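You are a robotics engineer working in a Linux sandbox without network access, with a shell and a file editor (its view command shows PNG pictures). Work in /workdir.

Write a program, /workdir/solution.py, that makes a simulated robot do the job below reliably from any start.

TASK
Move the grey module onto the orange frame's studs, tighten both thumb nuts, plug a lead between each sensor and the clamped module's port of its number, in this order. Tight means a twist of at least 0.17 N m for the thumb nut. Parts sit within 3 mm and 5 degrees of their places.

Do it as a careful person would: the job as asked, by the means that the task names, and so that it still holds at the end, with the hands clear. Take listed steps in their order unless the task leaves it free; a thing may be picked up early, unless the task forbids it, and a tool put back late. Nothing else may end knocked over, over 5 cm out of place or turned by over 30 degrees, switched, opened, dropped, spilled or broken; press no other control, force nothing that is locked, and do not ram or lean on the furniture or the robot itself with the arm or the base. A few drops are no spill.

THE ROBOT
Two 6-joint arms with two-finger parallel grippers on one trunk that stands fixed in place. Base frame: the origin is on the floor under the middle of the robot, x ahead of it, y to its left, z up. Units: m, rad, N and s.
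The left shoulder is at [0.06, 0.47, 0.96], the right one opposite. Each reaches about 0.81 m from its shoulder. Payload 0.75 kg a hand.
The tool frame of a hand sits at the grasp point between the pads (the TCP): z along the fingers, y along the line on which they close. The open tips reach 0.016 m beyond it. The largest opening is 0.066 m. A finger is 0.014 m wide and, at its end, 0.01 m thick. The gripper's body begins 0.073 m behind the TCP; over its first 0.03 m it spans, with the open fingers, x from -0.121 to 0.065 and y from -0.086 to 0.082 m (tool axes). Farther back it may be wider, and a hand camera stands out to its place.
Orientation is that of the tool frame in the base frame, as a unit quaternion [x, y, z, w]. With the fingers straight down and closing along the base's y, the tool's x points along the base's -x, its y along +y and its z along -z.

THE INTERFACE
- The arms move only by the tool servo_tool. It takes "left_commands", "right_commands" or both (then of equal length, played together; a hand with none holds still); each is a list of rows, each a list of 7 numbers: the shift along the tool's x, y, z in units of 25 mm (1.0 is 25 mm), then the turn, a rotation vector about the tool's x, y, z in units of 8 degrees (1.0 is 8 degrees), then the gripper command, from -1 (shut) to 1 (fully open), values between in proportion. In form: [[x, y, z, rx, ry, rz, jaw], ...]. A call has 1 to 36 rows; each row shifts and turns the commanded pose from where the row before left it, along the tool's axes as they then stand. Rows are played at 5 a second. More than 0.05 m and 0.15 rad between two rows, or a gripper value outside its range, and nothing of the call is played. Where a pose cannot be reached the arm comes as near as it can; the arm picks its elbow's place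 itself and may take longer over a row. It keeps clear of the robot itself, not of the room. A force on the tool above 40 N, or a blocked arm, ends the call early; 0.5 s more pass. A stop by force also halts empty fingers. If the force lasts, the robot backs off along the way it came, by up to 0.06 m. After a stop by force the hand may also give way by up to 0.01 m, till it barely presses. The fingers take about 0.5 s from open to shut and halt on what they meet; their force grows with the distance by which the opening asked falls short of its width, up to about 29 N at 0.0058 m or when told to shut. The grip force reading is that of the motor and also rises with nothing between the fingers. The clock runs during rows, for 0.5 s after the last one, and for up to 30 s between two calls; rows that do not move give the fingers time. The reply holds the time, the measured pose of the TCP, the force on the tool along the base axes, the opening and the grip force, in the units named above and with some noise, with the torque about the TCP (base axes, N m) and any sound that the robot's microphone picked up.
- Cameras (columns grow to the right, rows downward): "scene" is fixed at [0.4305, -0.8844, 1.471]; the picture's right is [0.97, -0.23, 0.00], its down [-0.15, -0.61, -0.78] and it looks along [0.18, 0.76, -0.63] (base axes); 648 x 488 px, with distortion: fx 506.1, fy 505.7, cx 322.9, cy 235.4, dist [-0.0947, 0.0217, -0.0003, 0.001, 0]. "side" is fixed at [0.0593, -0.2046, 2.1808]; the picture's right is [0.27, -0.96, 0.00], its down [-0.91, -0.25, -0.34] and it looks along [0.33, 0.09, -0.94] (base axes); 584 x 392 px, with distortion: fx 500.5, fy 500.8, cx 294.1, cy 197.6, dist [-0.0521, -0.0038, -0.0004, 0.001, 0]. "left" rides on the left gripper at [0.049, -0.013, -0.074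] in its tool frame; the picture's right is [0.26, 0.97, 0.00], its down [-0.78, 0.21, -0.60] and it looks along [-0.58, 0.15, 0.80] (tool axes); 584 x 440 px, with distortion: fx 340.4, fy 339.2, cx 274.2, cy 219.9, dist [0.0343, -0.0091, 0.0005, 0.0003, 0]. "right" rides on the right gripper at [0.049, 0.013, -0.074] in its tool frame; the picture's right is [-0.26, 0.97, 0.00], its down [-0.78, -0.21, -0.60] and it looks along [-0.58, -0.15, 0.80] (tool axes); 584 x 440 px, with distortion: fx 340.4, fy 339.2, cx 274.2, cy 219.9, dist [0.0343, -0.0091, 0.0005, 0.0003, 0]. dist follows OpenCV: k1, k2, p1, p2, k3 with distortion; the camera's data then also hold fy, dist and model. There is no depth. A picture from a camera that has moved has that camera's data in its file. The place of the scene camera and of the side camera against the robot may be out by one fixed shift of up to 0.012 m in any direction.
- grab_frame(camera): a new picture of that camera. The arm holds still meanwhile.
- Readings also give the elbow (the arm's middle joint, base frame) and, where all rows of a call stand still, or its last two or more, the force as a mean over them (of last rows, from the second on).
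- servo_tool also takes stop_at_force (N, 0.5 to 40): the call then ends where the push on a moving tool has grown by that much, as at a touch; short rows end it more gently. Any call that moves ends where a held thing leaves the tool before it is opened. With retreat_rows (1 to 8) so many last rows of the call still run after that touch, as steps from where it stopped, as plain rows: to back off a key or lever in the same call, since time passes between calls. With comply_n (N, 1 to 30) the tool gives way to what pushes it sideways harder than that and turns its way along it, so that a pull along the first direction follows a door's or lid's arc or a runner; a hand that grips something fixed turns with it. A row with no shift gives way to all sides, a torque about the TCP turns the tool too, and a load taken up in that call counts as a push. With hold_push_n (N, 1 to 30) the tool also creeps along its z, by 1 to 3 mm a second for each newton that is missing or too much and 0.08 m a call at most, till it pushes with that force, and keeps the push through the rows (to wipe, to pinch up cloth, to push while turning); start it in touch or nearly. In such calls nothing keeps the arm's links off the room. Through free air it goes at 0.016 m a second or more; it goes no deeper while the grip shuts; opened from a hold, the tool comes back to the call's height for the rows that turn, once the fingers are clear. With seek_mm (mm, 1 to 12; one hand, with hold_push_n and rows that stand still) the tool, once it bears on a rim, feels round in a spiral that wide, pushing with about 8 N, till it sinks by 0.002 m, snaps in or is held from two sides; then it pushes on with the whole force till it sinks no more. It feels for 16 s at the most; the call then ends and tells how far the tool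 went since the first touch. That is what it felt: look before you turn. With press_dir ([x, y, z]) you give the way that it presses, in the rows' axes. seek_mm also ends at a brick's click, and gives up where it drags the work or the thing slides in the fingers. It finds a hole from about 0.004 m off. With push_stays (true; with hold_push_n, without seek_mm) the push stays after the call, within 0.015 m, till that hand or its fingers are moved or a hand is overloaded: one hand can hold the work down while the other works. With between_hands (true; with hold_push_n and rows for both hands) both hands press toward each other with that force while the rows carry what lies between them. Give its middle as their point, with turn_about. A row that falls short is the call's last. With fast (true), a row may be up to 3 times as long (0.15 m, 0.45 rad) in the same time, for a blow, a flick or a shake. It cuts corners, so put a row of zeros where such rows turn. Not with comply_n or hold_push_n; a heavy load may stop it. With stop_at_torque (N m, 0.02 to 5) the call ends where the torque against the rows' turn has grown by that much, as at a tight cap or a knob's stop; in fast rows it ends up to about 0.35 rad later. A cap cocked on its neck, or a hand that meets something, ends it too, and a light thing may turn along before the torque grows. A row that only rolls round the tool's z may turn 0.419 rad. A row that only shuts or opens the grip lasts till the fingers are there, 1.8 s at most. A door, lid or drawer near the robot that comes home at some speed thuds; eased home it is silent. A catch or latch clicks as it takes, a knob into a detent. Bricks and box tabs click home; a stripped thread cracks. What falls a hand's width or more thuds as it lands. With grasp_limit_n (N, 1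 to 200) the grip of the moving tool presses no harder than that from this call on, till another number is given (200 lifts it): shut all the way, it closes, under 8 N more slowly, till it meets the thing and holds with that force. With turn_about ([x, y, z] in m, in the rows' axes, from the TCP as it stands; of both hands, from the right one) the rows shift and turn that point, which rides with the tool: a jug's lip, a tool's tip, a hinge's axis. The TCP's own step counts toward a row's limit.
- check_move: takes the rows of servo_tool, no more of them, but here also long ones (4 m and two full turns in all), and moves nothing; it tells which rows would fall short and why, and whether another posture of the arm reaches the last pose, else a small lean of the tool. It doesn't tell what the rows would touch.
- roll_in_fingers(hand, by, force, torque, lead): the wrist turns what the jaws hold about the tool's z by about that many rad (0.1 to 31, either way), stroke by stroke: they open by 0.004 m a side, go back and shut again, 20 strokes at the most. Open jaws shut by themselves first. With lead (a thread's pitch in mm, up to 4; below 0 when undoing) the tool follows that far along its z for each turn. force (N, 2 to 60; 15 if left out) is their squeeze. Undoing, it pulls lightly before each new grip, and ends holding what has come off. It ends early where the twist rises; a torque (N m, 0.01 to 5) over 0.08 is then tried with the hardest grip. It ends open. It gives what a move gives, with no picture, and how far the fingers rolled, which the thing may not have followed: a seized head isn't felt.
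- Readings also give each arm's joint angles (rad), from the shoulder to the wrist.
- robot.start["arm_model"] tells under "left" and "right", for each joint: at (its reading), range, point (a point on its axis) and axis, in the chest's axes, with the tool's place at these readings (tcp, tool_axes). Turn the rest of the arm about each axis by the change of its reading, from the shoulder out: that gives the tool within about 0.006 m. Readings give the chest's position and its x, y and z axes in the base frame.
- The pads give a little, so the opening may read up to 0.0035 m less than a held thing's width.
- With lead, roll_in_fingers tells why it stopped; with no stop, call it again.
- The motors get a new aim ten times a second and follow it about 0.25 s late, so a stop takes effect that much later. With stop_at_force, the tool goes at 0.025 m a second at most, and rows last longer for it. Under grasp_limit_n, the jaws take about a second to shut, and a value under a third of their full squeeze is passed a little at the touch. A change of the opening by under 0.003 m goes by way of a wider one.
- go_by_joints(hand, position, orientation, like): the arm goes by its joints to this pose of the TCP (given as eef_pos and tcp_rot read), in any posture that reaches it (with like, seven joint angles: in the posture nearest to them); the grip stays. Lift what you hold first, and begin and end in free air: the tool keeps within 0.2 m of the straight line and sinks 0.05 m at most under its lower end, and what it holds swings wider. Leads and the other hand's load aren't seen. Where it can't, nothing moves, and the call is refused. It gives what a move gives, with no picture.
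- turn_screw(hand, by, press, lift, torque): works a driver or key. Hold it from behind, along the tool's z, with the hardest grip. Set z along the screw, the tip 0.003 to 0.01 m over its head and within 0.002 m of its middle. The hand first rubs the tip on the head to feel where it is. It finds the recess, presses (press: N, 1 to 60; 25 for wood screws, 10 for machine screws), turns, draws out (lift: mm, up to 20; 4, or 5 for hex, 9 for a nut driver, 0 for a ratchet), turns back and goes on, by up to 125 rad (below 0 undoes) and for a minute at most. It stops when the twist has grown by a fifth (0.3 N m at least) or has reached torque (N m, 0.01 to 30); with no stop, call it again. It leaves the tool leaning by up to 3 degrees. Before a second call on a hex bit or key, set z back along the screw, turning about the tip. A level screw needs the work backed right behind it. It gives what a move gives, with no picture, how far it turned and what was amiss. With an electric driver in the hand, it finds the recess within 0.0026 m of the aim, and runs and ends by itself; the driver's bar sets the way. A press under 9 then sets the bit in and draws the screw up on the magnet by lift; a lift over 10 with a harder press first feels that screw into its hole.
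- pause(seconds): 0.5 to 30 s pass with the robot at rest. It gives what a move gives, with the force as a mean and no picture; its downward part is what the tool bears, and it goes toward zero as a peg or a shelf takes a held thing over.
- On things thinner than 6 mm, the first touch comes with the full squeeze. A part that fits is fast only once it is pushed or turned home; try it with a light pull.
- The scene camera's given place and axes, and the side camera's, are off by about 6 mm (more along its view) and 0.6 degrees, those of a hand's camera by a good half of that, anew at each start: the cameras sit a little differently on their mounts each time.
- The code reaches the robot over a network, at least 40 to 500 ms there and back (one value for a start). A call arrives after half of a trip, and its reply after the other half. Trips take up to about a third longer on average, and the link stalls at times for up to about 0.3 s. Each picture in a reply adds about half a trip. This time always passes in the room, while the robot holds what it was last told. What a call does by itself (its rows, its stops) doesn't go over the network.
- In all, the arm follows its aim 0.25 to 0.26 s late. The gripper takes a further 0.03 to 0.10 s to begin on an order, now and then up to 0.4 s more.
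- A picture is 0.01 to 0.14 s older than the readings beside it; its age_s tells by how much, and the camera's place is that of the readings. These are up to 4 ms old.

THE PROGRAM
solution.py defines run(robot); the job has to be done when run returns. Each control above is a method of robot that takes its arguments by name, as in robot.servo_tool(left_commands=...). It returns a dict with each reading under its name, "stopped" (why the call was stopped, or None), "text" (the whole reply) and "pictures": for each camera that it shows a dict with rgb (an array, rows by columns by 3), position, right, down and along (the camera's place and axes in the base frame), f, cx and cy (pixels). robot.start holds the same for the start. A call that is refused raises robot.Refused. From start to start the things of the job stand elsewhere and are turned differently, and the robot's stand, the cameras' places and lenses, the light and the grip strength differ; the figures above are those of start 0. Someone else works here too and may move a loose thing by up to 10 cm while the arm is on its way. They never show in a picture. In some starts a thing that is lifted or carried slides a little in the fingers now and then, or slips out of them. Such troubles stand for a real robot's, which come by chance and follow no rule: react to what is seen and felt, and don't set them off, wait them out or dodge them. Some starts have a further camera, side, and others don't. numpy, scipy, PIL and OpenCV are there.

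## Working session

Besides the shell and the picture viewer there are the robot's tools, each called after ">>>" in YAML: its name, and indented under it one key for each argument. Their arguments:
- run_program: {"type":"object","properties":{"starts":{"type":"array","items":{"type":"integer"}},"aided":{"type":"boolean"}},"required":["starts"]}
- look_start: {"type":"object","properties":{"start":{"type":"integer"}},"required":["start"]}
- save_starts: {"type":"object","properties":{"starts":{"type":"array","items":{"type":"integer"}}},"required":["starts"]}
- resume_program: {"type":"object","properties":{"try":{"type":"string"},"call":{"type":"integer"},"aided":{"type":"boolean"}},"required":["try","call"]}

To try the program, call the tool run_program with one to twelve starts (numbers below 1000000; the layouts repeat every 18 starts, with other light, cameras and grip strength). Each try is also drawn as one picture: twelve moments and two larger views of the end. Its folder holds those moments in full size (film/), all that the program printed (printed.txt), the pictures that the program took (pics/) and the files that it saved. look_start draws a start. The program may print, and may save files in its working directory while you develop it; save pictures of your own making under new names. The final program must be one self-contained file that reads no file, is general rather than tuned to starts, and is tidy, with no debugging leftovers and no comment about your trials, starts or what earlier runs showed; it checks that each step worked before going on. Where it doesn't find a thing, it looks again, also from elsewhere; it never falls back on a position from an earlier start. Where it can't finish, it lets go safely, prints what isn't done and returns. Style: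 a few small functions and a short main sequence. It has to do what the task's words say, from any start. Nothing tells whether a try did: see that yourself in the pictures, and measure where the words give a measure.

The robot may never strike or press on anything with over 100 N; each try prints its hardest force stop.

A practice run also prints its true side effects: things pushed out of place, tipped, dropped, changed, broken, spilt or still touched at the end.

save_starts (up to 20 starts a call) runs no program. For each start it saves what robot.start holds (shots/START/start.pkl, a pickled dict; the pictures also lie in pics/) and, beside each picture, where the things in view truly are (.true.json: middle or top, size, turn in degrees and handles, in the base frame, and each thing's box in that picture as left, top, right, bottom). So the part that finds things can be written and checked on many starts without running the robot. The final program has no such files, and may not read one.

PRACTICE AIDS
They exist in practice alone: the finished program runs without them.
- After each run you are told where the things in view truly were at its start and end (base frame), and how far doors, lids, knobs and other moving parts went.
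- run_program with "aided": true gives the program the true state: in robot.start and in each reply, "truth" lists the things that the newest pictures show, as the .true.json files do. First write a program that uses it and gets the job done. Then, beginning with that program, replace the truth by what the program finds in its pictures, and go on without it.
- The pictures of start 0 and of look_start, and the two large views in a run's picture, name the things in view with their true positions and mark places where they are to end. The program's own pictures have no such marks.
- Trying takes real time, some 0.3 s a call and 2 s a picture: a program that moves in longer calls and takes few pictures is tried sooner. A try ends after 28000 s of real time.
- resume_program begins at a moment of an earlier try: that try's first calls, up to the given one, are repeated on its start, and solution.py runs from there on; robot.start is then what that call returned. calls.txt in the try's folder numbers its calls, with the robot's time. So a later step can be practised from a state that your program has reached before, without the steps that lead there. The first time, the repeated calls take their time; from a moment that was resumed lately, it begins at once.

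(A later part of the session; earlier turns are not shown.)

```bash
cd /workdir; cat src/62_module.py src/64_nuts.py
```

```text
# ---------------------------------------------------------------- the module

MODULE_BALLS = np.array([(0, y, .026, .029) for y in (-.045, -.015, .015, .045)]
                        + [(x, y, .003, .006) for x in (-.02, .02) for y in (-.117, -.085, .085, .117)])


def search_places(job, arm, near=None):
    """Points to look at: round where a thing was last, then all over the arm's part of the table."""
    last = [] if near is None else [(*near[:2], job.room.table)]
    around = ((-.04, .3), (.1, .3), (.14, .15), (.08, .48), (-.1, .16), (-.08, .48), (0, 0))
    return np.array(last + [job.room.frame[:3, 3] + (x, y * arm.side, -PLATE_HEIGHT) for x, y in around])


def from_above(arm, point, distance, attempt=0):
    return face(arm, np.asarray(point), distance, (0, .5, -.5)[attempt % 3], 32 * DEG, (2.6, -2.6)[attempt % 2] * arm.side)


def overview(job, arm, point, distance, attempt):
    """A view of a place from above, by this arm unless the place is on the other's side."""
    arm = arm if point[1] * arm.side > -.04 else arm.other
    park(arm.other)
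    try:
        return from_above(arm, point, distance, attempt)
    except Trouble:
        return face(arm, point, distance + .12, tilt=60 * DEG)


def place_module(room, T):
    room.put('module', T, *BODY)
    room.put('flange', T, FLANGE * [-1, -1, 0], FLANGE)


def module_in(job, view, point, half):
    """Pose of the module in a view, standing on the table, the plate or the studs; or None."""
    plate = job.room.frame[2, 3]
    fits = [find_module(view, z, point, half) for z in (job.room.table, plate + .005)]
    fits = [Fit([view], module_edges, fit.T, spread(.01, .1), (4, 3, 2, 2)) for fit in fits if fit]
    return max(fits, key=lambda fit: fit.support).T if fits else None


def locate_module(job, near=None):
    arms = job.arms if near is None or near[1] > job.room.frame[1, 3] - .02 else job.arms[::-1]
    for arm in arms:
        park(arm.other)
        for attempt, point in enumerate(search_places(job, arm, near)):
            T = module_in(job, from_above(arm, point, .33, attempt), point, .22)
            if T is not None:
                place_module(job.room, T)
                T = module_in(job, from_above(arm, T[:3, 3], .22, attempt), T[:3, 3], .05)
            if T is not None:
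                place_module(job.room, T)
                return T
    raise Trouble('the module is nowhere to be seen')


def module_grips():
    """Tool poses in the module's axes that take its body across the width, and what each costs."""
    grips, costs = [], []
    for tilt, way, roll, along in itertools.product(np.r_[0:40:10, 40:61:5] * DEG, (1, -1), (0, np.pi), np.arange(5) * .0125):
        R = leaning(way * np.pi / 2, tilt, roll)
        grips.append(pose(R, np.array([0, -way * along, .025 + .004 * np.sin(tilt)]) - .008 * R[:, 2]))
        costs.append(.6 * tilt ** 2 + 25 * along)
    return grips, np.array(costs)


def grip_costs(job, arm, grips, T):
    """For each grip, what it costs this arm to come down on the module at T; infinite where it cannot."""
    boxes = dict(job.room.boxes)
    place_module(job.room, T)
    qs = np.array([[arm.joints_for(shifted(T @ G, lift * Z)) for G in grips] for lift in (0, .03, .06)])
    room = np.min([arm.clearance(q, WIDEST, alone=True) for q in qs], 0)
    job.room.boxes = boxes
    free = arm.slack(qs).min(0)
    smooth = np.abs(qs[0] - qs[2]).max(1) < .8
    return np.where((free > .02) & (room > .0015) & smooth, 4 * np.maximum(.25 - free, 0) + 30 * np.maximum(.07 - free, 0), np.inf)


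def module_plan(job, T):
    """The next carry (arm, grip, where to): to the studs, or to a stop from which an arm can get it there.

    At the end of an arm's reach the module goes onto the studs leaning back a little."""
    frame, (grips, costs) = job.room.frame, module_grips()
    leans, line = np.array([0, 3, 6, 9]) * DEG, HOLES[0, 0] * X
    seats = [frame @ SEAT @ pose(about(1, -a), line + (FLANGE[0] + line[0]) * a * Z) @ pose(p=-line) for a in leans]
    stops = [frame @ flat(.008, y, SEAT[2, 3]) for y in (.05, .02, -.02)]
    stops += [flat(*T[:3, 3], heading(T[:3, 0]) + turn) for turn in (1.5, -1.5)]
    places = seats + stops
    table = np.array([[grip_costs(job, arm, grips, place) for place in places + [T]] for arm in job.arms])
    legs = table[:, :, None] + table[:, None, :-1] + costs + .7
    onward = np.r_[8 * leans, np.full(len(stops), np.inf)]
    for _ in range(2):
        onward[len(seats):] = (legs[:, len(seats):-1].min((0, 3)) + onward).min(1)
    total = legs[:, -1] + onward[:, None]
    if not np.isfinite(total.min()):
        raise Trouble('no grip gets the module to the studs')
    k, goal, grip = np.unravel_index(total.argmin(), total.shape)
    return job.arms[k], grips[grip], places[goal], goal < len(seats)


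def pick_module(job, arm, T, grip):
    arm.grip(WIDEST)
    arm.move(shifted(T @ grip, .055 * Z))
    arm.settle(shifted(T @ grip, .045 * Z), within=2 * MM, tries=3)
    fit = Fit([look(arm)], module_edges, T, spread(.004, .03), (16, 10, 6, 4, 3))
    if fit.share < .4 or norm(gap(fit.T, T)[:3]) > .008:
        raise Trouble('the module is no longer where it was')
    arm.slide(T @ grip)
    if arm.settle(T @ grip, within=2 * MM, tries=3) < 5 * MM:
        arm.grip(0., grasp_limit_n=200)
    if abs(arm.width - 2 * BODY[1][0]) > .005:
        raise Trouble('the %s hand missed the module' % arm.hand)
    for name in ('module', 'flange'):
        job.room.boxes.pop(name, None)
    arm.carry(MODULE_BALLS, grip)
    arm.slide(shifted(arm.pose, .07 * Z))


def held_module(arm, grip):
    """The grip on the module as the other hand's camera shows it; the module can slide and swing between the pads."""
    view, guess = anchored(look(arm.other)), arm.pose @ inv(grip)
    free = carried(spread([.006, .002, .006], [.012, .12, .012]), arm.pose, guess[:3, 3])
    starts = [arm.pose @ pose(about(1, a * DEG)) @ inv(grip) for a in (0, 4, -4, 9, -9, 15, -15)]
    starts += [guess @ pose(p=step) for step in (.007 * Y, -.007 * Y, -.007 * Z)]
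    fit = max((Fit([view], module_edges, guess, free, (12, 8, 5, 3, 2), T) for T in starts), key=lambda f: f.support)
    say('held', mmdeg(gap(fit.T, guess)), int(fit.support), round(fit.share, 2))  #DEV
    return inv(fit.T) @ arm.pose if fit.support > 55 else grip


def carry_module(job, T):
    """One carry of the module."""
    arm, grip, place, last = module_plan(job, T)
    park(arm.other)
    pick_module(job, arm, T, grip)
    job.module = place

    def measure():
        seen = held_module(arm, grip)
        return place @ seen, apply(inv(seen), HOLES[0, 0] * X)

    try:
        arm.move(shifted(place @ grip, .04 * Z), .6)
        from_above(arm.other, place[:3, 3] + [0, -.06 * arm.side, .03], .21)
        if last:
            rim = job.room.frame[2, 3] + STUD_HEIGHT - apply(place, HOLES[0, 0] * X)[2]
            feel_in(arm, measure, rim, lambda goal, point: bear_down(arm, goal, point, (0, 2, 5, 8)) < 2.5 * MM)
            let_go(arm)
        else:
            put_down(arm, measure()[0])
    finally:
        place_module(job.room, place)


def mount_module(job):
    seat = job.room.frame @ SEAT
    for _ in range(4):
        job.module = locate_module(job, None if job.module is None else job.module[:3, 3])
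        miss = gap(job.module, seat)
        say('module at', job.module[:3, 3] * 1000, 'miss', mmdeg(miss), tr(job, 'module'))  #DEV
        if norm(miss[:3]) < .004 and norm(miss[3:]) < 2 * DEG:
            place_module(job.room, seat)
            return
        carry_module(job, job.module)
    raise Trouble('the module does not sit on the studs')


# ---------------------------------------------------------------- the thumb nuts

NUT_BALLS, NUT_OPENING, THREAD, PITCH, TWIST = np.array([[0, 0, .013, .012]]), .04, .006, .001, .17
NUT_BOX, NUT_TILTS = ((-.011, -.011, 0), (.011, .011, NUT_HEIGHT)), np.array([0, 10, 20, 25, 30, 35, 40, 45]) * DEG


def nut_grip(azimuth, tilt):
    """Pose of a tool that holds a nut, from the nut's foot."""
    R = leaning(azimuth, tilt)
    return pose(R, .015 * Z - R @ [.0027, 0, .009])


def azimuth_of(T):
    return heading(np.cross(T[:3, 1], Z))


def facing(grip, azimuth):
    """A grip on a round part, turned about the part's axis to this azimuth."""
    return flat(0, 0, 0, azimuth - azimuth_of(grip)) @ grip


def place_nuts(job, places):
    """Notes where loose nuts stand."""
    job.nuts = places
    job.room.clear('nut')
    for k, p in enumerate(places):
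        job.room.put(('nut', k), pose(p=p), *NUT_BOX)
        job.room.open_up(p)


def arcs(arm, foot, tilt, lifts, opening=NUT_OPENING, margin=2 * MM):
    """Runs of azimuths, clockwise, at which the open hand can stand round a nut."""
    azimuths = heading(foot - arm.shoulder) + np.arange(170, -171, -5) * DEG
    qs = np.array([[arm.joints_for(shifted(nut_grip(a, tilt), foot + lift * Z)) for a in azimuths] for lift in lifts])
    good = (arm.slack(qs).min(0) > .04) & (qs[..., 2].min(0) > .7)
    good &= np.min([arm.clearance(q, opening, True) for q in qs], 0) > margin
    good[1:] &= np.abs(np.diff(qs, axis=1)).max((0, 2)) < .3
    return [np.array([a for a, _ in run]) for ok, run in itertools.groupby(zip(azimuths, good), lambda x: x[1]) if ok]


def stroke(arm, foot, tilt):
    """Azimuths of the longest stroke that turns a nut with this tilt."""
    return max(arcs(arm, foot, tilt, (0, .012)), key=len, default=[])


def middle_spot(job):
    """A place on the table that both arms reach."""
    return np.array([job.room.frame[0, 3] - PLATE[0] - .04, 0, job.room.table])


def locate_nut(job, taker):
    """Place of a loose nut on the table."""
    points = [*job.nuts, *search_places(job, job.left), middle_spot(job), *search_places(job, job.right)]
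    for attempt, point in enumerate(points):
        found = find_nuts(overview(job, taker, point, .3, attempt), job.room.table, point, .25)
        found = [p for p in found if job.room.distance(p + .02 * Z) > -.012]
        for p in sorted(found, key=lambda p: norm(p - taker.shoulder)):
            close = find_nuts(overview(job, taker, p, .17, attempt), job.room.table, p, .12)
            if any(norm(p - q) < .015 for q in close):
                close.sort(key=lambda q: norm(p - q))
                place_nuts(job, close + [q for q in found if all(norm(q - c) > .02 for c in close)])
                return close[0]
    raise Trouble('no loose nut is to be seen')


def nut_in(view, guess, covariance):
    """Fit of a nut near a guessed pose."""
    steps = [0 * Z] + [.005 * s * axis for axis in np.eye(3) for s in (1, -1)]
    fits = [Fit([view], nut_edges, guess, covariance, (12, 8, 6, 4), shifted(guess, step)) for step in steps]
    return max(fits, key=lambda fit: fit.support)


def held_nut(arm, grip):
    """The grip on a nut as the hand's own camera shows it."""
    guess = arm.pose @ inv(grip)
    fit = nut_in(look(arm), guess, carried(spread([.003, .0015, .003], [.01, .06, .01]), arm.pose, guess[:3, 3]))
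    say('held nut', mmdeg(gap(inv(arm.pose) @ fit.T, inv(grip))), int(fit.support), round(fit.share, 2), arm.width)  #DEV
    return inv(fit.T) @ arm.pose if fit.share > .4 else grip


def nut_approach(job, arm, tilts):
    """A grip on the first of the loose nuts with one of these tilts, the first being the best; or None."""
    foot, others = job.nuts[0], job.nuts[1:]
    place_nuts(job, others)
    choices = [(min(len(run), 6) - k, nut_grip(run[len(run) // 2], tilt))
               for k, tilt in enumerate(tilts) for run in arcs(arm, foot, tilt, (0, .02, .045), NUT_OPENING + .008, 3.5 * MM)]
    place_nuts(job, [foot] + others)
    return max(choices, key=lambda choice: choice[0])[1] if choices else None


def pick_nut(job, arm, grip):
    """Takes up the first of the loose nuts; gives the grip as it came out."""
    if grip is None:
        raise Trouble('the %s hand cannot get at the nut' % arm.hand)
    foot = job.nuts[0]
    park(arm.other)
    arm.grip(NUT_OPENING + .008)
    arm.move(shifted(grip, foot + .045 * Z))
    arm.settle(shifted(grip, foot + .03 * Z), within=2 * MM, tries=3)
    fit = nut_in(look(arm), pose(p=foot), spread([.003, .003, .002], .01))
    say('nut seen', (fit.T[:3, 3] - foot) * 1000, int(fit.support), round(fit.share, 2), 'tilt', round(between(grip[:3, 2], -Z) / DEG))  #DEV
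    if fit.share < .45:
        raise Trouble('the nut is no longer where it was')
    arm.slide(shifted(grip, fit.T[:3, 3]))
    if arm.settle(shifted(grip, fit.T[:3, 3]), within=1.5 * MM, tries=5) < 4 * MM:
        arm.grip(0., grasp_limit_n=200)
    if abs(arm.width - 2 * NUT_RADIUS) > .004:
        raise Trouble('the %s hand missed the nut' % arm.hand)
    grip = shifted(arm.pose, -fit.T[:3, 3])
    arm.carry(NUT_BALLS, grip)
    arm.slide(shifted(arm.pose, .03 * Z))
    place_nuts(job, job.nuts[1:])
    return held_nut(arm, grip)


def pass_nut(job, arm):
    """Carries a nut to where the other arm can take it."""
    spot = middle_spot(job)
    grip = pick_nut(job, arm, nut_approach(job, arm, [tilt for tilt in NUT_TILTS if len(stroke(arm, spot, tilt)) > 3]))
    run = stroke(arm, spot, between(grip[:3, 2], -Z))
    if not len(run):
        raise Trouble('the %s hand cannot pass the nut on' % arm.hand)
    nearest = run[np.abs(wrap(run - azimuth_of(arm.pose))).argmin()]
    put_down(arm, shifted(facing(grip, nearest), spot), NUT_OPENING)
    place_nuts(job, [spot] + job.nuts)


def swing(arm, grip, foot, to, push=None, **options):
    """Turns the hand round a nut to an azimuth; gives the angle turned clockwise, and why it was stopped."""
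    ahead = heading(foot - arm.shoulder)
    start, to = ahead + wrap(np.array([azimuth_of(arm.pose), to]) - ahead)
    stops = [arm.joints_for(shifted(facing(grip, a), foot)) for a in np.linspace(start, to, 2 + int(abs(to - start) / .13))]
    reply = arm.follow(stops[1:], 1.6, None if push is None else (inv(grip)[:3, 3], -push * Z, 0 * Z), **options)
    if push is not None: say('   swing', round((start - ahead - wrap(azimuth_of(arm.pose) - ahead)) / DEG), (apply(arm.pose, inv(grip)[:3, 3]) - foot) * 1000, reply[arm.hand + '_wrist_torque'][2], arm.width, nut_truth(foot))  #DEV
    return start - ahead - wrap(azimuth_of(arm.pose) - ahead), reply['stopped']


def stud_foot(job, arm):
    """Where a tight nut stands on the stud of this arm's side."""
    return apply(job.room.frame, STUDS[job.arms.index(arm)] * [1, 1, 0] + (SEAT[2, 3] + FLANGE[2]) * Z)


def nut_height(view, foot):
    """How high a nut stands on its stud, or None if there is none."""
    fit = nut_in(view, pose(p=foot + THREAD / 2 * Z), spread([.0015, .0015, .003], .01))
    off = fit.T[:3, 3] - foot
    say('   on stud', off * 1000, int(fit.support), round(fit.share, 2), nut_truth(foot))  #DEV
    return off[2] if fit.share > .55 and fit.support > 20 and norm(off[:2]) < .004 else None


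def start_nut(job, arm, tilts):
    """Sets a loose nut on this arm's stud and gives it its first turn."""
    foot = stud_foot(job, arm)
    locate_nut(job, arm)
    if nut_approach(job, arm, tilts) is None:
        pass_nut(job, arm.other)
        locate_nut(job, arm)
    grips = [pick_nut(job, arm, nut_approach(job, arm, tilts))]
    run = stroke(arm, foot, between(grips[0][:3, 2], -Z))
    if len(run) < 4:
        raise Trouble('the nut sits askew in the %s hand' % arm.hand)

    def measure():
        swing(arm, grips[-1], foot + .02 * Z, run[0])
        grips.append(facing(held_nut(arm, grips[-1]), run[0]))
        return shifted(grips[-1], foot + THREAD / 2 * Z), inv(grips[-1])[:3, 3]

    def attempt(goal, point):
        if bear_down(arm, goal, point, (0, 2, 4)) > .006:
            return False
        job.turned[arm.hand] = swing(arm, grips[-1], apply(arm.pose, point), run[:19][-1], push=4)[0]
        return is_fast(arm, point)

    arm.move(shifted(facing(grips[0], run[0]), foot + .035 * Z), .6)
    feel_in(arm, measure, .007, attempt)
    let_go(arm, NUT_OPENING, .03)


def regrip_nut(arm, foot, grip, height):
    """Swings the open hand to a grip round the nut on a stud, and shuts it; gives the nut's height."""
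    arm.grip(NUT_OPENING)
    swing(arm, grip, foot + height * Z, azimuth_of(grip))
    seen = nut_height(look(arm), foot)
    if seen is None:
        raise Trouble('no nut stands on the %s stud' % arm.hand)
    height = np.clip((height + seen) / 2, 0, THREAD)
    if arm.settle(shifted(grip, foot + height * Z), inv(grip)[:3, 3], 2.5 * MM) > 6 * MM:
        raise Trouble('the %s hand does not get round the nut' % arm.hand)
    arm.grip(0., grasp_limit_n=200)
    return height


def tighten_nut(job, arm, tilt):
    """Turns a nut down stroke by stroke till the twist stops it, then on till the hardest grip slips."""
    foot = stud_foot(job, arm)
    run, height, tight = stroke(arm, foot, tilt), THREAD, False
    grip = nut_grip(run[0], tilt)
    arm.grip(NUT_OPENING)
    arm.move(shifted(grip, foot + .03 * Z))
    arm.slide(shifted(grip, foot + height * Z))
    while True:
        height = regrip_nut(arm, foot, grip, height)
        if tight:
            swing(arm, grip, foot + height * Z, run[0] - 40 * DEG, push=0)
            arm.grip(NUT_OPENING); nut_height(look(arm), foot)  #DEV
            return let_go(arm, NUT_OPENING)
        to_go = THREAD / PITCH * 2 * np.pi - job.turned[arm.hand]
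        if to_go < -6 * np.pi:
            raise Trouble('the %s nut does not get tight' % arm.hand)
        end = max(run[-1], run[0] - max(to_go + .5, 1.))
        turned, stopped = swing(arm, grip, foot + height * Z, end, push=0, stop_at_torque=TWIST)
        job.turned[arm.hand] += max(turned, .2)
        tight = 'torque' in str(stopped) and height < THREAD / 2 + MM


def fit_nut(job, arm):
    foot = stud_foot(job, arm)
    lengths = {tilt: len(stroke(arm, foot, tilt)) for tilt in NUT_TILTS}
    tilts = sorted((tilt for tilt in NUT_TILTS if lengths[tilt] > 6), key=lengths.get, reverse=True)
    if not tilts:
        raise Trouble('the %s stud is out of reach' % arm.hand)
    if arm.hand not in job.turned or nut_height(from_above(arm, foot, .17), foot) is None:
        start_nut(job, arm, tilts)
    tighten_nut(job, arm, tilts[0])
    job.room.put(('stud', arm.hand), pose(p=foot), *NUT_BOX)
```

```bash
cd /workdir; cat src/66_leads.py src/67_pass.py 
```

```text
# ---------------------------------------------------------------- taking a lead from the table

PLUG_BALLS = np.array([(0, 0, .004, .004), (0, 0, .016, .0075), (0, 0, .03, .007), (0, 0, .042, .007)])
PLUG_BOX, PLUG_OPENING = ((-.0065, -.0065, 0), (.0065, .0065, .046)), .03
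HOLD, STUB, DROOP = .033, .04, .035  # where the pads take a plug; cable left under a pinch; the cable's bending radius


def middle(plug):
    return apply(plug, HOLD * Z)


def place_plugs(job, plugs):
    """Notes where loose plugs lie."""
    job.plugs = plugs
    job.room.clear('loose')
    for k, plug in enumerate(plugs):
        job.room.put(('loose', k), plug, *PLUG_BOX)
        job.room.open_up(middle(plug))


def lying_plugs(job, view, point, half):
    """Notes the plugs that a view shows lying on the table or the plate near a point, and gives them."""
    fits, plugs = [], []
    for z in (job.room.table, job.room.frame[2, 3]):
        near_plate = (np.abs(apply(inv(job.room.frame), point)[:2]) < PLATE + half - .1).all()
        if z == job.room.table or near_plate:
            found = find_plugs(view, flat(*point[:2], z + PLUG_RADIUS), half, np.arange(0, 360, 10) * DEG,
                               spread([.004, .004, .0015], [.05, .05, .15]))
            fits += [fit for fit in found if -.004 < job.room.distance(middle(fit.T), skip='loose') < .016]
    for fit in sorted(fits, key=lambda fit: -fit.support):
        if all(norm(middle(fit.T) - middle(plug)) > .012 for plug in plugs):
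            plugs.append(fit.T)
    place_plugs(job, plugs + [old for old in job.plugs if all(norm(middle(old) - middle(new)) > .02 for new in plugs)])
    return plugs


def lying_grip(job, plug):
    """The best pose (cost, pose) of the right hand to take a lying plug with, or None."""
    arm, plugs, poses, costs = job.right, job.plugs, [], []
    for skew, way, tilt, roll in itertools.product((0, 15, -15, 30, -30, 42, -42), (0, 180), range(0, 56, 9), (0, 180)):
        R = leaning(heading(plug[:3, 2]) + (skew + way) * DEG, tilt * DEG, roll * DEG)
        reach = .0163 - (.0052 - .0049 * np.sin(tilt * DEG)) / np.cos(tilt * DEG)
        poses.append(pose(R, middle(plug) - R @ [.0027, 0, reach - .004 * np.sin(tilt * DEG)]))
        costs.append(1.5 * (skew * DEG) ** 2 + .6 * (tilt * DEG) ** 2)
    place_plugs(job, [other for other in plugs if other is not plug])
    qs = np.array([[arm.joints_for(shifted(T, lift * Z)) for T in poses] for lift in (.004, .025, .05)])
    free = np.min([arm.clearance(q, PLUG_OPENING, True) for q in qs], 0)
    place_plugs(job, plugs)
    slack = arm.slack(qs).min(0)
    costs = costs + 4 * np.maximum(.25 - slack, 0) + 100 * np.maximum(.005 - free, 0)
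    costs[(slack < .04) | (free < .002) | (np.abs(qs[0] - qs[2]).max(1) > .8)] = np.inf
    return (costs.min(), poses[costs.argmin()]) if np.isfinite(costs.min()) else None


def locate_plug(job):
    """A loose plug that the right hand can take, and the pose to take it with."""
    arm, frame = job.right, job.room.frame[:3, 3]
    around = ((-.1, -.24), (.03, -.26), (.15, -.19), (-.02, -.38), (-.16, -.08), (-.03, 0), (.14, -.36), (-.16, .1), (0, .24))
    points = [*map(middle, job.plugs), *(frame + (x, y, -PLATE_HEIGHT) for x, y in around * 2)]
    for attempt, point in enumerate(points):
        place_plugs(job, [plug for plug in job.plugs if norm(middle(plug) - point) > .01])
        plugs = lying_plugs(job, overview(job, arm, point, .22, attempt), point, .2)
        choices = [(grip[0] + 5 * middle(plug)[0], plug, grip[1]) for plug in plugs if (grip := lying_grip(job, plug))]
        say('plugs', [(middle(p) * 1000).round().tolist() for p in plugs], [round(c[0], 2) for c in choices])  #DEV
        if choices:
            return min(choices, key=lambda choice: choice[0])[1:]
    raise Trouble('no loose lead is to be seen')


def plug_in_view(view, guess, covariance):
    """Fit of a plug near a guessed pose."""
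    starts = [guess @ pose(p=.005 * step) for step in (0 * Z, X, -X, Y, -Y, Z, -Z)]
    return max((Fit([view], plug_edges, guess, covariance, (12, 8, 6, 4, 3), T) for T in starts), key=lambda fit: fit.support)


def pick_lead(job):
    """Takes a lying plug into the right hand; gives the grip."""
    arm = job.right
    plug, T = locate_plug(job)
    park(job.left)
    arm.grip(PLUG_OPENING)
    arm.move(shifted(T, .045 * Z))
    arm.settle(shifted(T, .03 * Z), within=2 * MM, tries=3)
    fit = plug_in_view(look(arm), plug, spread([.003, .003, .0015], [.03, .03, .08]))
    say('plug seen', mmdeg(gap(fit.T, plug)), int(fit.support), round(fit.share, 2), 'tilt', round(between(T[:3, 2], -Z) / DEG))  #DEV
    place_plugs(job, [other for other in job.plugs if norm(middle(other) - middle(plug)) > .045])
    if fit.share < .5:
        raise Trouble('the plug is no longer where it was')
    T = shifted(T, (middle(fit.T) - middle(plug)) * [1, 1, .5])
    arm.slide(shifted(T, .003 * Z))
    if arm.settle(T, within=1.5 * MM, tries=5) < 4 * MM:
        arm.grip(0., grasp_limit_n=200)
    if abs(arm.width - 2 * PLUG_RADIUS) > .003:
        raise Trouble('the right hand missed the plug')
    axis = arm.pose[:3, :3].T @ plug[:3, 2] * [1, 0, 1]
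    grip = inv(pose(axes_along(axis, Y), apply(inv(arm.pose), middle(fit.T)) * [1, 0, 1]) @ pose(p=-HOLD * Z))
    arm.carry(PLUG_BALLS, grip)
    arm.slide(shifted(arm.pose, .05 * Z))
    return grip


# ---------------------------------------------------------------- passing a lead from hand to hand

PLUG_TILT, CATCH_OPENING, RISE = 68 * DEG, .05, .13


def plug_grip(azimuth):
    """Pose of the tool that holds an upright plug, from the plug's tip."""
    R = leaning(azimuth, PLUG_TILT)
    return pose(R, HOLD * Z - R @ [.0027, 0, .006])


def cable_grip(azimuth):
    """Pose of the tool that pinches the cable over an upright plug, from the plug's tip."""
    R = leaning(azimuth, PLUG_TILT, np.pi)
    return pose(R, (PLUG + STUB) * Z - R @ [.0027, 0, .003])


def level(v):
    return unit(v * [1, 1, 0])


def along(arm, grip, length):
    """The point so far from the tip of the plug that a hand holds, or that hangs under its pinch."""
    return apply(arm.pose @ inv(grip), length * Z)


def path_cost(arm, qs, opening=None, margin=.012, alone=False):
    """What a row of postures costs in room and ease; infinite if it can't be followed."""
    slack, turn = arm.slack(qs).min(), np.abs(np.diff(qs, axis=0)).max(initial=0)
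    free = arm.clearance(qs[::-2], opening, alone).min() if slack > 0 and turn < .5 else -1
    return 6 * max(.25 - slack, 0) + turn + 60 * max(margin - free, 0) if free > 0 else np.inf


def course_costs(arm, courses, *options):
    """The costs of courses, each of poses joined by straight lines."""
    return np.array([path_cost(arm, np.vstack([arm.joints_for(course[0]), *map(arm.straight, course[1:], course)]), *options)
                     for course in courses])


def onward_costs(arm, courses, sequels, costs, most):
    """For each course, the least cost of a sequel that begins near the posture in which it ends."""
    ends, starts = (np.array([arm.joints_for(course[k]) for course in some]) for some, k in ((courses, -1), (sequels, 0)))
    change = (np.abs(ends[:, None] - starts) * [1, 1, 1, 1, 1, .5]).max(2)
    return np.where(change < most, costs + .5 * change, np.inf).min(1)


def cheapest(choices, costs):
    say('course', np.argmin(costs), np.round(costs, 1) if len(costs) < 16 else round(min(costs), 2))  #DEV
    if not np.isfinite(min(costs)):
        raise Trouble('no posture suits the lead')
    return choices[np.argmin(costs)]


def passing_spot(job):
    """A place in front of the sensors where both hands reach the tip of a hanging plug."""
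    x, y, z = job.room.frame[:3, 3]
    return np.array([min(x - .1, .42), np.clip(y, -.04, .02), z + .18])


def hanging_end(root, way, length):
    """Where the tip of a plug comes to hang from this length of cable, which leaves a point in the given way."""
    bend = DROOP * (1 + way[2])
    return root + bend * way * [1, 1, 0] / max(norm(way[:2]), .3) - (length - bend + PLUG) * Z


def taut_courses(arm, grip, root):
    """Courses that draw the cable of a held plug straight down from a point, the plug in line, and their costs.

    Each begins with the cable slack, and the plug farther out to the side."""
    courses, costs = [], []
    for turn, lean in itertools.product(np.arange(-60, 61, 12) * DEG, np.array([14, 26, 38]) * DEG):
        axes = about(2, heading(root - arm.shoulder) + turn) @ about(1, lean)
        R = axes @ axes_along(grip[2, :3], Z).T
        boot = pose(R, root - R @ apply(inv(grip), PLUG * Z))
        courses.append([shifted(boot, -.13 * level(axes[:, 2]) - (RISE - .015) * Z),
                        *(shifted(boot, (STUB - CABLE + slack) * axes[:, 2]) for slack in (.04, -.02))])
        costs.append(2 * lean + .2 * abs(turn))
    return courses, course_costs(arm, courses, None, .02, True) + costs


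def hold_up(job, grip):
    """Lifts a lead by the plug in the right hand till the other one hangs at the passing spot."""
    arm, tip, courses, costs = job.right, passing_spot(job), [], []
    for turn, tilt, roll in itertools.product((0, 20, -20, 40, -40), (60, 75), (0, 45, -45, 90, -90, 135, -135, 180)):
        R = leaning(heading(tip - arm.shoulder) + turn * DEG, tilt * DEG, roll * DEG)
        root, way = R @ apply(inv(grip), PLUG * Z), R @ grip[2, :3]
        high = pose(R, tip - hanging_end(root, way, CABLE))
        courses.append([high, shifted(high, -.06 * Z - .05 * level(R[:, 2]))])
        costs.append(2 * max(way[2], 0) - level(R[:, 2]) @ way + .005 * abs(turn))
    costs += course_costs(arm, courses) + onward_costs(arm, courses, *taut_courses(arm, grip, tip + (PLUG + STUB + RISE) * Z), 1.5)
    high = arm.joints_for(cheapest(courses, costs)[0])
    lifted = np.clip(arm.joints_for(shifted(arm.pose, .25 * Z)), LOWEST + arm.offsets + .15, HIGHEST + arm.offsets - .02)
    arm.insist([*arm.straight(arm.tool_at(lifted)), np.r_[lifted[0], high[1:]], high], 'with a lead', pace=.5)


def turn_down(job, grip, pinch):
    """The right hand brings its plug down beside the left one, tip first; then the left one rises."""
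    left, right = job.arms
    root = along(left, pinch, PLUG + STUB)
    right.slide(shifted(right.pose, -.06 * Z - .05 * level(right.pose[:3, 2])))
    courses, costs = taut_courses(right, grip, root + RISE * Z)
    paths = [np.linspace(right.joints, right.joints_for(course[0]), 16) for course in courses]
    for k, qs in enumerate(paths):
        span = norm(chain(right.shoulder, qs)[2] - root, axis=1)
        costs[k] += path_cost(right, qs, None, .03) + 50 * max(span.max() - max(span[0], .18), 0)
    right.insist(cheapest(paths, costs)[-1:], 'with a lead', pace=.6)
    left.slide(shifted(left.pose, RISE * Z))


def let_hang(job, grip, pinch):
    """The right hand draws the kinks out of the cable over its plug, and lets go; gives where the tip comes to hang."""
    left, right = job.arms
    root = along(left, pinch, PLUG + STUB)
    courses, costs = taut_courses(right, grip, root)
    courses = [[right.pose, *course[1:]] for course in courses]
    _, slack, taut = cheapest(courses, costs + course_costs(right, courses) + [norm(gap(c[0], c[1])) for c in courses])
    way = unit(slack[:3, 3] - taut[:3, 3])
    right.slide(slack)
    bear_down(right, taut, apply(inv(grip), PLUG * Z), (2,), step=.006, up=way)
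    length = norm(along(right, grip, PLUG) - root)
    say('taut', round(length * 1000), 'lean', round(between(way, Z) / DEG), 'alpha', round(between(grip[2, :3], -Z) / DEG), grip[2, 0].round(1)); film(job)  #DEV
    right.press(right.pose, (0, 0, 0), 0 * Z)
    right.grip(CATCH_OPENING)
    right.slide(shifted(right.pose, -.05 * right.pose[:3, 2]))
    return root - .025 * level(way) - (length + PLUG) * Z


def find_hanging(arm, plug, half):
    """Pose of a plug that hangs near a guessed one, once it has stopped swinging."""
    misses = 0
    for _ in range(8):
        fit, before = find_free_plug(look(arm), apply(plug, PLUG * Z), half), plug
        say('hanging', arm.hand, fit and (int(fit.support), round(fit.share, 2), (middle(fit.T) - middle(plug)) * 1000, fit.T[:3, 2], plug_truth(fit.T)))  #DEV
        plug, misses = (fit.T, misses) if fit else (plug, misses + 1)
        if fit and norm(middle(plug) - middle(before)) < .007:
            return plug
        if misses == 2:
            break
        arm.call('pause', seconds=1.3)
    raise Trouble('the %s camera does not see the plug hang still' % arm.hand)


def approach(arm, grip, tip):
    """Two poses from which to look at a hanging plug, and that of the grip on it."""
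    return [eyeing(arm, grip[:3, :3], tip + .04 * Z, distance) for distance in (.19, .135)] + [shifted(grip, tip)]


def catch(arm, course, tip, length):
    """Shuts a hand on a hanging lead, so far from its plug's tip, along a course laid out for that tip; gives the grip."""
    arm.grip(CATCH_OPENING)
    arm.room.put(('hanging',), pose(p=tip), (-.01, -.01, 0), (.01, .01, .12))
    try:
        arm.move(course[0])
    finally:
        arm.room.clear('hanging')
    plug = find_hanging(arm, pose(p=tip), .06)
    arm.slide(shifted(course[1], middle(plug) - tip - HOLD * Z))
    plug = find_hanging(arm, plug, .025)
    point = apply(plug, min(length, PLUG) * Z) + max(length - PLUG, 0) * unit(plug[:3, 2] + Z)
    grip, across = shifted(course[2], -tip - length * Z), course[2][:3, 1]
    lean = across * (np.cross(Z, plug[:3, 2]) @ across) * (length < PLUG)
    poses = [pose(rot(share * lean), point) @ grip for share in (1, .7, .4, 0)]
    courses = [[arm.pose, shifted(T, -.04 * level(T[:3, 2])), T] for T in poses]
    _, before, T = cheapest(courses, course_costs(arm, courses, CATCH_OPENING, .004) + 8 * norm(lean) * np.arange(4))
    arm.slide(before)
    arm.slide(T)
    arm.settle(T, within=2 * MM, tries=3)
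    look(arm)  #DEV
    arm.grip(0., grasp_limit_n=200)
    say('caught', arm.hand, arm.width)  #DEV
    return inv(pose(axes_along(Z + np.cross(lean, Z)), point) @ pose(p=-length * Z)) @ arm.pose


def escort_spots(sensor):
    """Where the tip of the second plug dangles while the first goes into a sensor, and where it is then taken."""
    return sensor + (-.06, .1, .085), sensor + (-.11, .03, .085)


def pinch_cable(job, sensor):
    """The left hand takes the cable just over the plug that hangs at the passing spot; gives the grip."""
    arm, tip = job.left, passing_spot(job)
    grips = [cable_grip(heading(tip - arm.shoulder) + turn * DEG) for turn in range(-50, 51, 10)]
    courses = [approach(arm, G, tip) + [shifted(G, spot) for spot in (tip + RISE * Z, *escort_spots(sensor))] for G in grips]
    costs = [2 * between(level(G[:3, 2]), -Y) for G in grips]
    grip = catch(arm, cheapest(courses, course_costs(arm, courses, CATCH_OPENING, .012, True) + costs), tip, PLUG + STUB)
    if not .0012 < arm.width < .007:
        raise Trouble('the left hand missed the cable')
    arm.carry(np.array([[0, 0, PLUG + STUB, CABLE_RADIUS]]), grip)
    return grip


def take_hanging(job, tip, socket):
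    """The right hand takes the plug that hangs from the left one, in a posture that suits the socket; gives the grip."""
    arm = job.right
    courses = [approach(arm, plug_grip(heading(tip - arm.shoulder) + turn * DEG), tip) for turn in range(-60, 61, 10)]
    costs = course_costs(arm, courses, CATCH_OPENING) + onward_costs(arm, courses, *ways_in(job, plug_grip(0), socket, []), 1)
    costs += [.3 * between(level(course[-1][:3, 2]), -level(job.left.pose[:3, 2])) for course in courses]
    grip = catch(arm, cheapest(courses, costs), tip, HOLD)
    if abs(arm.width - 2 * PLUG_RADIUS) > .003:
        raise Trouble('the right hand missed the hanging plug')
    grip = held_plug(arm, grip)
    arm.carry(PLUG_BALLS, grip)
    return grip


def held_plug(arm, grip):
    """The grip on a plug as the hand's own camera shows it."""
    held = inv(grip)
    axes, centre = axes_along(held[:3, 2] * [1, 0, 1], Y), middle(held) * [1, 0, 1]
    shifts = np.array([pose(p=(0, y, z - HOLD)) for y in np.arange(-6, 7) * 1.5 * MM for z in np.arange(-6, 7) * 1.5 * MM])
    guesses = [arm.pose @ pose(about(1, pitch) @ axes, centre) @ shifts for pitch in np.arange(-40, 41, 5) * DEG]
    covariance = carried(spread([.004, .0007, .004], [.015, .15, .015]), arm.pose, apply(arm.pose, held[:3, 3]))
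    fit = max(fit_plugs(look(arm), guesses, covariance, 8), key=lambda fit: fit.support)
    say('held plug', (middle(inv(arm.pose) @ fit.T) - centre) * 1000, 'alpha', round(between(fit.T[:3, 2], -arm.pose[:3, 2]) / DEG), int(fit.support), round(fit.share, 2), arm.width, plug_truth(fit.T))  #DEV
    if fit.share < .5:
        raise Trouble('the right camera does not make out the plug in its hand')
    return inv(fit.T) @ arm.pose
```

```bash
cd /workdir; cat src/68_plug.py src/90_main.py; cat e14.py; cat harness.py; cat e11.py; cat mock.py
```

```text
# ---------------------------------------------------------------- plugging in


def ways_in(job, grip, socket, start, lift=.075):
    """Courses of the right hand that take a plug from the start over a socket and home, and their costs."""
    arm, home = job.right, socket - TIP * Z
    azimuths = heading(socket - arm.shoulder) + np.arange(-60, 61, 5) * DEG
    courses = [start + [shifted(facing(grip, a), home + height * Z) for height in (lift, 0)] for a in azimuths]
    return courses, course_costs(arm, courses, PLUG_OPENING, .02, True) + .3 * np.abs(azimuths - azimuths.mean())


def plug_in(job, grip, socket):
    """Pushes the plug in the right hand, which is over a socket, home till it snaps in."""
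    arm, azimuth, grips = job.right, azimuth_of(job.right.pose), [grip]

    def measure():
        grips.append(facing(held_plug(arm, grips[-1]), azimuth))
        return shifted(grips[-1], socket - TIP * Z), inv(grips[-1])[:3, 3]

    def attempt(goal, point):
        look(arm)  #DEV
        snaps = arm.snaps
        if bear_down(arm, goal, point, (0, 2, 5), 6 * MM) > 7.5 * MM:
            return False
        for force in (8, 11, 15, 20):
            arm.press(goal, point, -force * Z)
            say('push', force, (apply(arm.pose, point) - apply(goal, point)) * 1000, arm.force)  #DEV
            if arm.snaps > snaps:
                return True
        return norm(apply(arm.pose, point) - apply(goal, point)) < 2.5 * MM and is_fast(arm, point)

    arm.slide(shifted(facing(grip, azimuth), socket + .012 * Z))
    feel_in(arm, measure, TIP, attempt, 8)
    job.room.put(('plug', *socket), pose(p=socket - TIP * Z), *PLUG_BOX)
    arm.press(arm.pose, (0, 0, 0), 0 * Z)
    arm.grip(PLUG_OPENING)
    arm.slide(shifted(arm.pose, .02 * Z - .035 * level(arm.pose[:3, 2])))
    arm.slide(shifted(arm.pose, .07 * Z - .05 * level(arm.pose[:3, 2])))


def together(job, goals):
    """Takes both hands, with a lead between them, straight to their goals, by turns."""
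    for share in (1 / 3, 1 / 2, 1):
        for arm, T in zip(job.arms, goals):
            arm.slide(nudged(arm.pose, gap(T, arm.pose) * share))


def fit_lead(job, sensor, port):
    left, right = job.arms
    tag('pick')  #DEV
    grip = pick_lead(job)
    hold_up(job, grip)
    tag('pinch'); film(job)  #DEV
    pinch = pinch_cable(job, sensor)
    tag('swap')  #DEV
    turn_down(job, grip, pinch)
    film(job)  #DEV
    tip = let_hang(job, grip, pinch)
    tag('first')  #DEV
    grip = take_hanging(job, tip, sensor)
    beside, ready = (shifted(left.pose, spot - along(left, pinch, 0)) for spot in escort_spots(sensor))
    together(job, [beside, cheapest(*ways_in(job, grip, sensor, [right.pose]))[1]])
    tag('sensor'); film(job)  #DEV
    plug_in(job, grip, sensor)
    right.slide(shifted(right.pose, -.07 * Y))
    left.slide(ready)
    tag('second'); film(job)  #DEV
    grip = take_hanging(job, along(left, pinch, 0), port)
    left.grip(PLUG_OPENING)
    left.slide(shifted(left.pose, .03 * Z - .08 * level(left.pose[:3, 2])))
    park(left)
    high = shifted(right.pose, (port[2] + .12 - along(right, grip, 0)[2]) * Z)
    for T in cheapest(*ways_in(job, grip, port, [right.pose, high], .13))[1:3]:
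        right.slide(T)
    tag('port'); film(job)  #DEV
    plug_in(job, grip, port)
    film(job)  #DEV


# ---------------------------------------------------------------- the main sequence


def free_hands(job):
    """Puts back whatever the hands hold, and takes them out of the work."""
    for arm in job.arms:
        try:
            if arm.held:
                put_down(arm, arm.taken_at, min(arm.width + .02, WIDEST))
            else:
                let_go(arm, np.clip(arm.width + .016, arm.opening, WIDEST), .05)
        except Trouble as trouble:
            print('letting go: %s' % trouble)


def persist(step, job, *arguments, tries=5):
    """Does a step, and begins it anew when it goes wrong."""
    for left in range(tries - 1, -1, -1):
        try:
            return step(job, *arguments)
        except Trouble as trouble:
            print('%s: %s' % (step.__name__, trouble))
            free_hands(job)
            if not left:
                raise
def experiment(job):
    begin(job); tag('module'); persist(mount_module, job)
    job.shift = apply(job.room.frame @ SEAT, .023 * Z) - tr(job, 'module')[0] / 1000; say('shift', job.shift * 1000)
    for n, k in enumerate((0, 2, 1, 3)):
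        port = apply(job.room.frame @ SEAT, PORTS[n])
        try: fit_lead(job, apply(job.room.frame, SENSORS[k]), port)
        except Trouble as e:
            print('lead', n + 1, TAG[0], e); film(job)
            for a in job.arms:
                a.grip(.04); a.slide(shifted(a.pose, .04 * Z - .04 * a.pose[:3, 2]))
            for a in job.arms: park(a)
    tag('unplug'); arm = job.right; job.room.boxes.pop(('plug', *port), None)
    _, T = cheapest(*ways_in(job, plug_grip(0), port, []))
    arm.grip(PLUG_OPENING); arm.move(shifted(T, .03 * Z - .05 * level(T[:3, 2]))); arm.slide(T); arm.settle(T); look(arm); arm.grip(0.)
    T = arm.pose
    for f in (3, 6, 9, 12, 16, 20):
        arm.press(shifted(T, .003 * Z), (0, 0, 0), f * Z); say('unplug', f, (arm.pose - T)[:3, 3] * 1000, arm.force, arm.width); film(job)
        if (arm.pose - T)[2, 3] > .008: break
import pickle, time, traceback, sys, os
np.set_printoptions(precision=2, suppress=True, linewidth=170)
LOG, TAG, JOB, NCALL = [], [''], [None], [0]
def tag(t): TAG[0] = t
_print, SAY, MOVES = print, open('say.txt', 'w'), []
def say(*a): _print('[%d %.0fs]' % (NCALL[0], JOB[0].t if JOB[0] and hasattr(JOB[0], 't') else 0), *a, flush=True, file=SAY)
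def print(*a): say('!!', *a); _print('[%d]' % NCALL[0], *a, flush=True)
_play = Arm.play
def play(self, aims, **options):
    e = dict(hand=self.hand, tag=TAG[0], aim0=self.aim.copy(), before=self.reading, aims=np.array(aims), strain=self.strain.copy(), options=options, held=self.held, offsets=self.offsets)
    MOVES.append(e)
    try:
        r = _play(self, aims, **options); e.update(short=r['short'], torque=r[self.hand + '_wrist_torque']); return r
    finally: e.update(after=self.reading, n=NCALL[0], force=self.force, width=self.width)
Arm.play = play
def mmdeg(g): return np.round(g * np.r_[[1000] * 3, [57.3] * 3], 1)
_look = look
def look(arm):
    v = _look(arm)
    LOG.append(dict(tag=TAG[0], hand=arm.hand, n=NCALL[0], jpg=cv2.imencode('.png', v.rgb)[1], focal=v.focal, centre=v.centre, dist=v.dist, T=v.T, reading=v.reading,
                    rounding=v.rounding, gape=v.gape, lens=arm.lens, offsets=arm.offsets, pose=arm.pose, frame=arm.room.frame, truth=JOB[0].truth if JOB[0] else None))
    return v
class Spy:
    def __init__(s, robot): s.robot, s.start, s.Refused = robot, robot.start, robot.Refused
    def __getattr__(s, name):
        def call(**k):
            r = getattr(s.robot, name)(**k); NCALL[0] += 1
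            if JOB[0]:
                JOB[0].t = r.get('time', getattr(JOB[0], 't', 0))
                if 'truth' in r: JOB[0].truth = r['truth']
            if name != 'grab_frame':
                x = extra(r)
                if x: say(name, {a: b for a, b in k.items() if 'commands' not in a}, '|', x)
            return r
        return call
def extra(r): return ' / '.join(l for l in r['text'].split('\n') if not l.startswith(('time', 'left_', 'right_', 'chest', 'left joints', 'right joints', 'stops so far')))
def tr(job, name): return [np.round(np.array(t['centre']) * 1000) for t in job.truth or [] if name in t['name']]
def checkpoint(job, name):
    rb = job.robot; job.robot = None
    for a in job.arms: a.robot = None
    pickle.dump((job, NCALL[0]), open('ck_%s.pkl' % name, 'wb')) if False else pickle.dump((flatten(job), NCALL[0]), open('ck_%s.pkl' % name, 'wb'))
    job.robot = rb
    for a in job.arms: a.robot = rb
    print('CHECKPOINT', name, 'call', NCALL[0])
def flatten(job):
    c = job.calibration
    return dict(job={k: v for k, v in job.__dict__.items() if k not in ('robot', 'room', 'left', 'right', 'arms', 'calibration')}, room=job.room.__dict__,
                arms=[{k: v for k, v in a.__dict__.items() if k not in ('robot', 'room', 'other')} for a in job.arms],
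                cal={k: v for k, v in c.__dict__.items() if k not in ('arms', 'room')})
def restore(job, path):
    d, NCALL[0] = pickle.load(open(path, 'rb'))
    job.__dict__.update(d['job']); job.room.__dict__.update(d['room'])
    for a, x in zip(job.arms, d['arms']): a.__dict__.update(x); a.note(job.robot.start)
    JOB[0].t = job.robot.start['time']
    job.calibration = Calibration(job.arms, job.room); job.calibration.__dict__.update(d['cal'])
def run(robot):
    job = JOB[0] = Job(Spy(robot)); job.truth = job.truth0 = robot.start.get('truth'); t0 = time.process_time()
    try: experiment(job)
    except Exception: say(traceback.format_exc()); print(traceback.format_exc()[-500:])
    finally:
        pickle.dump(LOG, open('log.pkl', 'wb')); pickle.dump(MOVES, open('moves.pkl', 'wb')); print('cpu', round(time.process_time() - t0))
def start_no(): return int(os.getcwd().split('start')[-1].split('_')[0])
SURVEYS = {4: '009', 1: '009', 0: '019', 5: '019', 9: '019', 13: '019'}
def begin(job):
    if job.robot.start['time'] > 1: restore(job, '/workdir/runs/%s_start%d/ck_survey.pkl' % (SURVEYS[start_no()], start_no()))
    else: tag('survey'); survey(job); checkpoint(job, 'survey')
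def nut_truth(foot): return [(t['centre'][2], t['yaw']) for t in JOB[0].truth or [] if 'nut' in t['name'] and norm(t['centre'] - foot) < .03]
def plug_truth(T):
    P = [t for t in JOB[0].truth or [] if t['name'] == 'lead plug' and norm(t['centre'] - apply(T, .027 * Z)) < .04]
    return [('true', np.round((t['centre'] - apply(T, .027 * Z)) * 1000, 1), t['tilt'], 'est', round(between(T[:3, 2], Z) / DEG)) for t in P]
def film(job, n=1, cam='scene'):
    r = job.robot.grab_frame(camera=cam); say('film', [(t['centre'], t['tilt']) for t in job.truth or [] if t['name'] == 'lead plug' and t['centre'][2] > .76])
def experiment(job):
    begin(job); tag('module'); persist(mount_module, job)
    for arm in job.arms:
        tag('nut ' + arm.hand); persist(fit_nut, job, arm); say('NUT DONE', arm.hand)
    for arm in job.arms: park(arm)
    checkpoint(job, 'nuts')
    tag('table')
    for k, point in enumerate(search_places(job, job.right)[:5]): from_above(job.right, point, .27, k)
"""kinematic dry run of the lead flow with ideal perception"""
from t8 import *
import off, sys
G=off.__dict__; TAG=['']; REC={}; VERB=len(sys.argv)>2
G['tag']=lambda t: TAG.__setitem__(0,t); G['film']=lambda j:0; G['say']=lambda *a: VERB and print('   ',*a); G['look']=lambda a:None; G['plug_truth']=lambda T:0
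def play(self,aims,**o):
    for aim in aims:
        self.aim=aim
    if self.opening: self.width=self.opening
    elif self.width>.02: self.width=.003 if self.hand=='left' else .0133
    return dict(short=False,stopped=None,text='click')
def follow(self,stops,pace=1.,push=None,**o):
    path=[self.joints]
    for q in stops: path+=list(np.linspace(path[-1],q,2+int(np.abs(q-path[-1]).max()/.05))[1:])
    path=np.array(path); r=REC.setdefault((TAG[0],self.hand),[9,9,9]); load,self.load=self.load,self.load[:0]
    others,sizes=self.other.balls(self.other.joints); c,rad=self.balls(path)
    r[0]=min(r[0],self.slack(path).min()); r[1]=min(r[1],self.clearance(path,alone=True).min()); r[2]=min(r[2],(norm(c[:,:,None]-others[0],axis=-1)-rad[:,None]-sizes).min()); self.load=load
    D=norm(c[:,:,None]-others[0],axis=-1)-rad[:,None]-sizes; k,i,j=np.unravel_index(D.argmin(),D.shape)
    if VERB and len(sys.argv[2])>1:
        T=self.tool_at(path[-1]); f=self.room.frame[:3,3]
        print('      ',TAG[0],self.hand,'to',((T[:3,3]-f)*1000).round(),'az %d tilt %d'%(heading(T[:3,2])/DEG,between(T[:3,2],-Z)/DEG),'q',path[-1].round(2),'slack %.2f room %d'%(self.slack(path).min(),self.clearance(path,self.width,True).min()*1000),'' if D.min()>.02 else ('near %d at %d/%d'%(D.min()*1000,k+1,len(path)),(apply(inv(self.tool_at(path[k])),c[k,i])*1000).round(),(apply(inv(self.other.pose),others[0][j])*1000).round()))
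    self.reading=path[-1]; self.rounding=0*Z
    return dict(short=False,stopped=None,text='click')
G['feel_in']=lambda arm,measure,rim,attempt,n: arm.slide(measure()[0])
Arm.play=play; Arm.follow=follow; Arm.call=lambda *a,**k:None
G['find_hanging']=lambda arm,plug,half: plug; G['held_plug']=lambda arm,grip: grip
def layout(s):
    job=mk(s,(.005,0,0)); place_module(job.room,job.room.frame@SEAT)
    for a in job.arms: job.room.put(('stud',a.hand),pose(p=stud_foot(job,a)),*NUT_BOX); park(a)
    T=truth(s); P=[]
    for t in T:
        if t['name']=='sensor lead':
            Q=[]
            for p in sorted((np.array(p['centre']) for p in T if p['name']=='lead plug'),key=lambda p:min(norm(p-c) for c in t['corners'] if c[2]>.7455))[:2]:
                c=min(t['corners'],key=lambda c:norm(p-c)); a=unit((c-p)*[1,1,0]); Q.append(pose(axes_along(a,Z),p-.027*a+[.005,0,-.001]))
            P.append(Q)
    return job,sorted(P,key=lambda q:q[0][0,3])
class F: share=1; support=99
def piv(view,guess,cov): f=F(); f.T=guess; return f
G['plug_in_view']=piv
AZ=[]; _pi=G['plug_in']
def pi(job,g,s): AZ.append(round(azimuth_of(job.right.pose)/DEG)); _pi(job,g,s)
G['plug_in']=pi
if __name__=='__main__':
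  for s in eval(sys.argv[1]):
    job,P=layout(s)
    for n,k in enumerate((0,2,1,3)):
        REC.clear()
        def loc(job):
            place_plugs(job,P[n]); c=[(g[0],p,g[1]) for p in P[n] if (g:=lying_grip(job,p))]
            if not c: raise Trouble('no grip')
            return min(c,key=lambda c:c[0])[1:]
        G['locate_plug']=loc
        try: fit_lead(job,apply(job.room.frame,SENSORS[k]),apply(job.room.frame@SEAT,PORTS[n])); err=''
        except Trouble as e:
            err='FAIL %s %s'%(TAG[0],e)
            for a in job.arms: a.carry(); a.grip(.04); a.reading=a.joints_for(pose(leaning(0,0),a.shoulder+[.24,-.06*a.side,.08]))
        print('%2d'%s,n+1,AZ[-2:],' '.join('%s/%s(%.2f %d %d)'%(t,h[0],r[0],r[1]*1000,min(r[2]*1000,99)) for (t,h),r in REC.items() if VERB or r[0]<.06 or (r[1]<.006 and t!='pick') or r[2]<.015),err)
```

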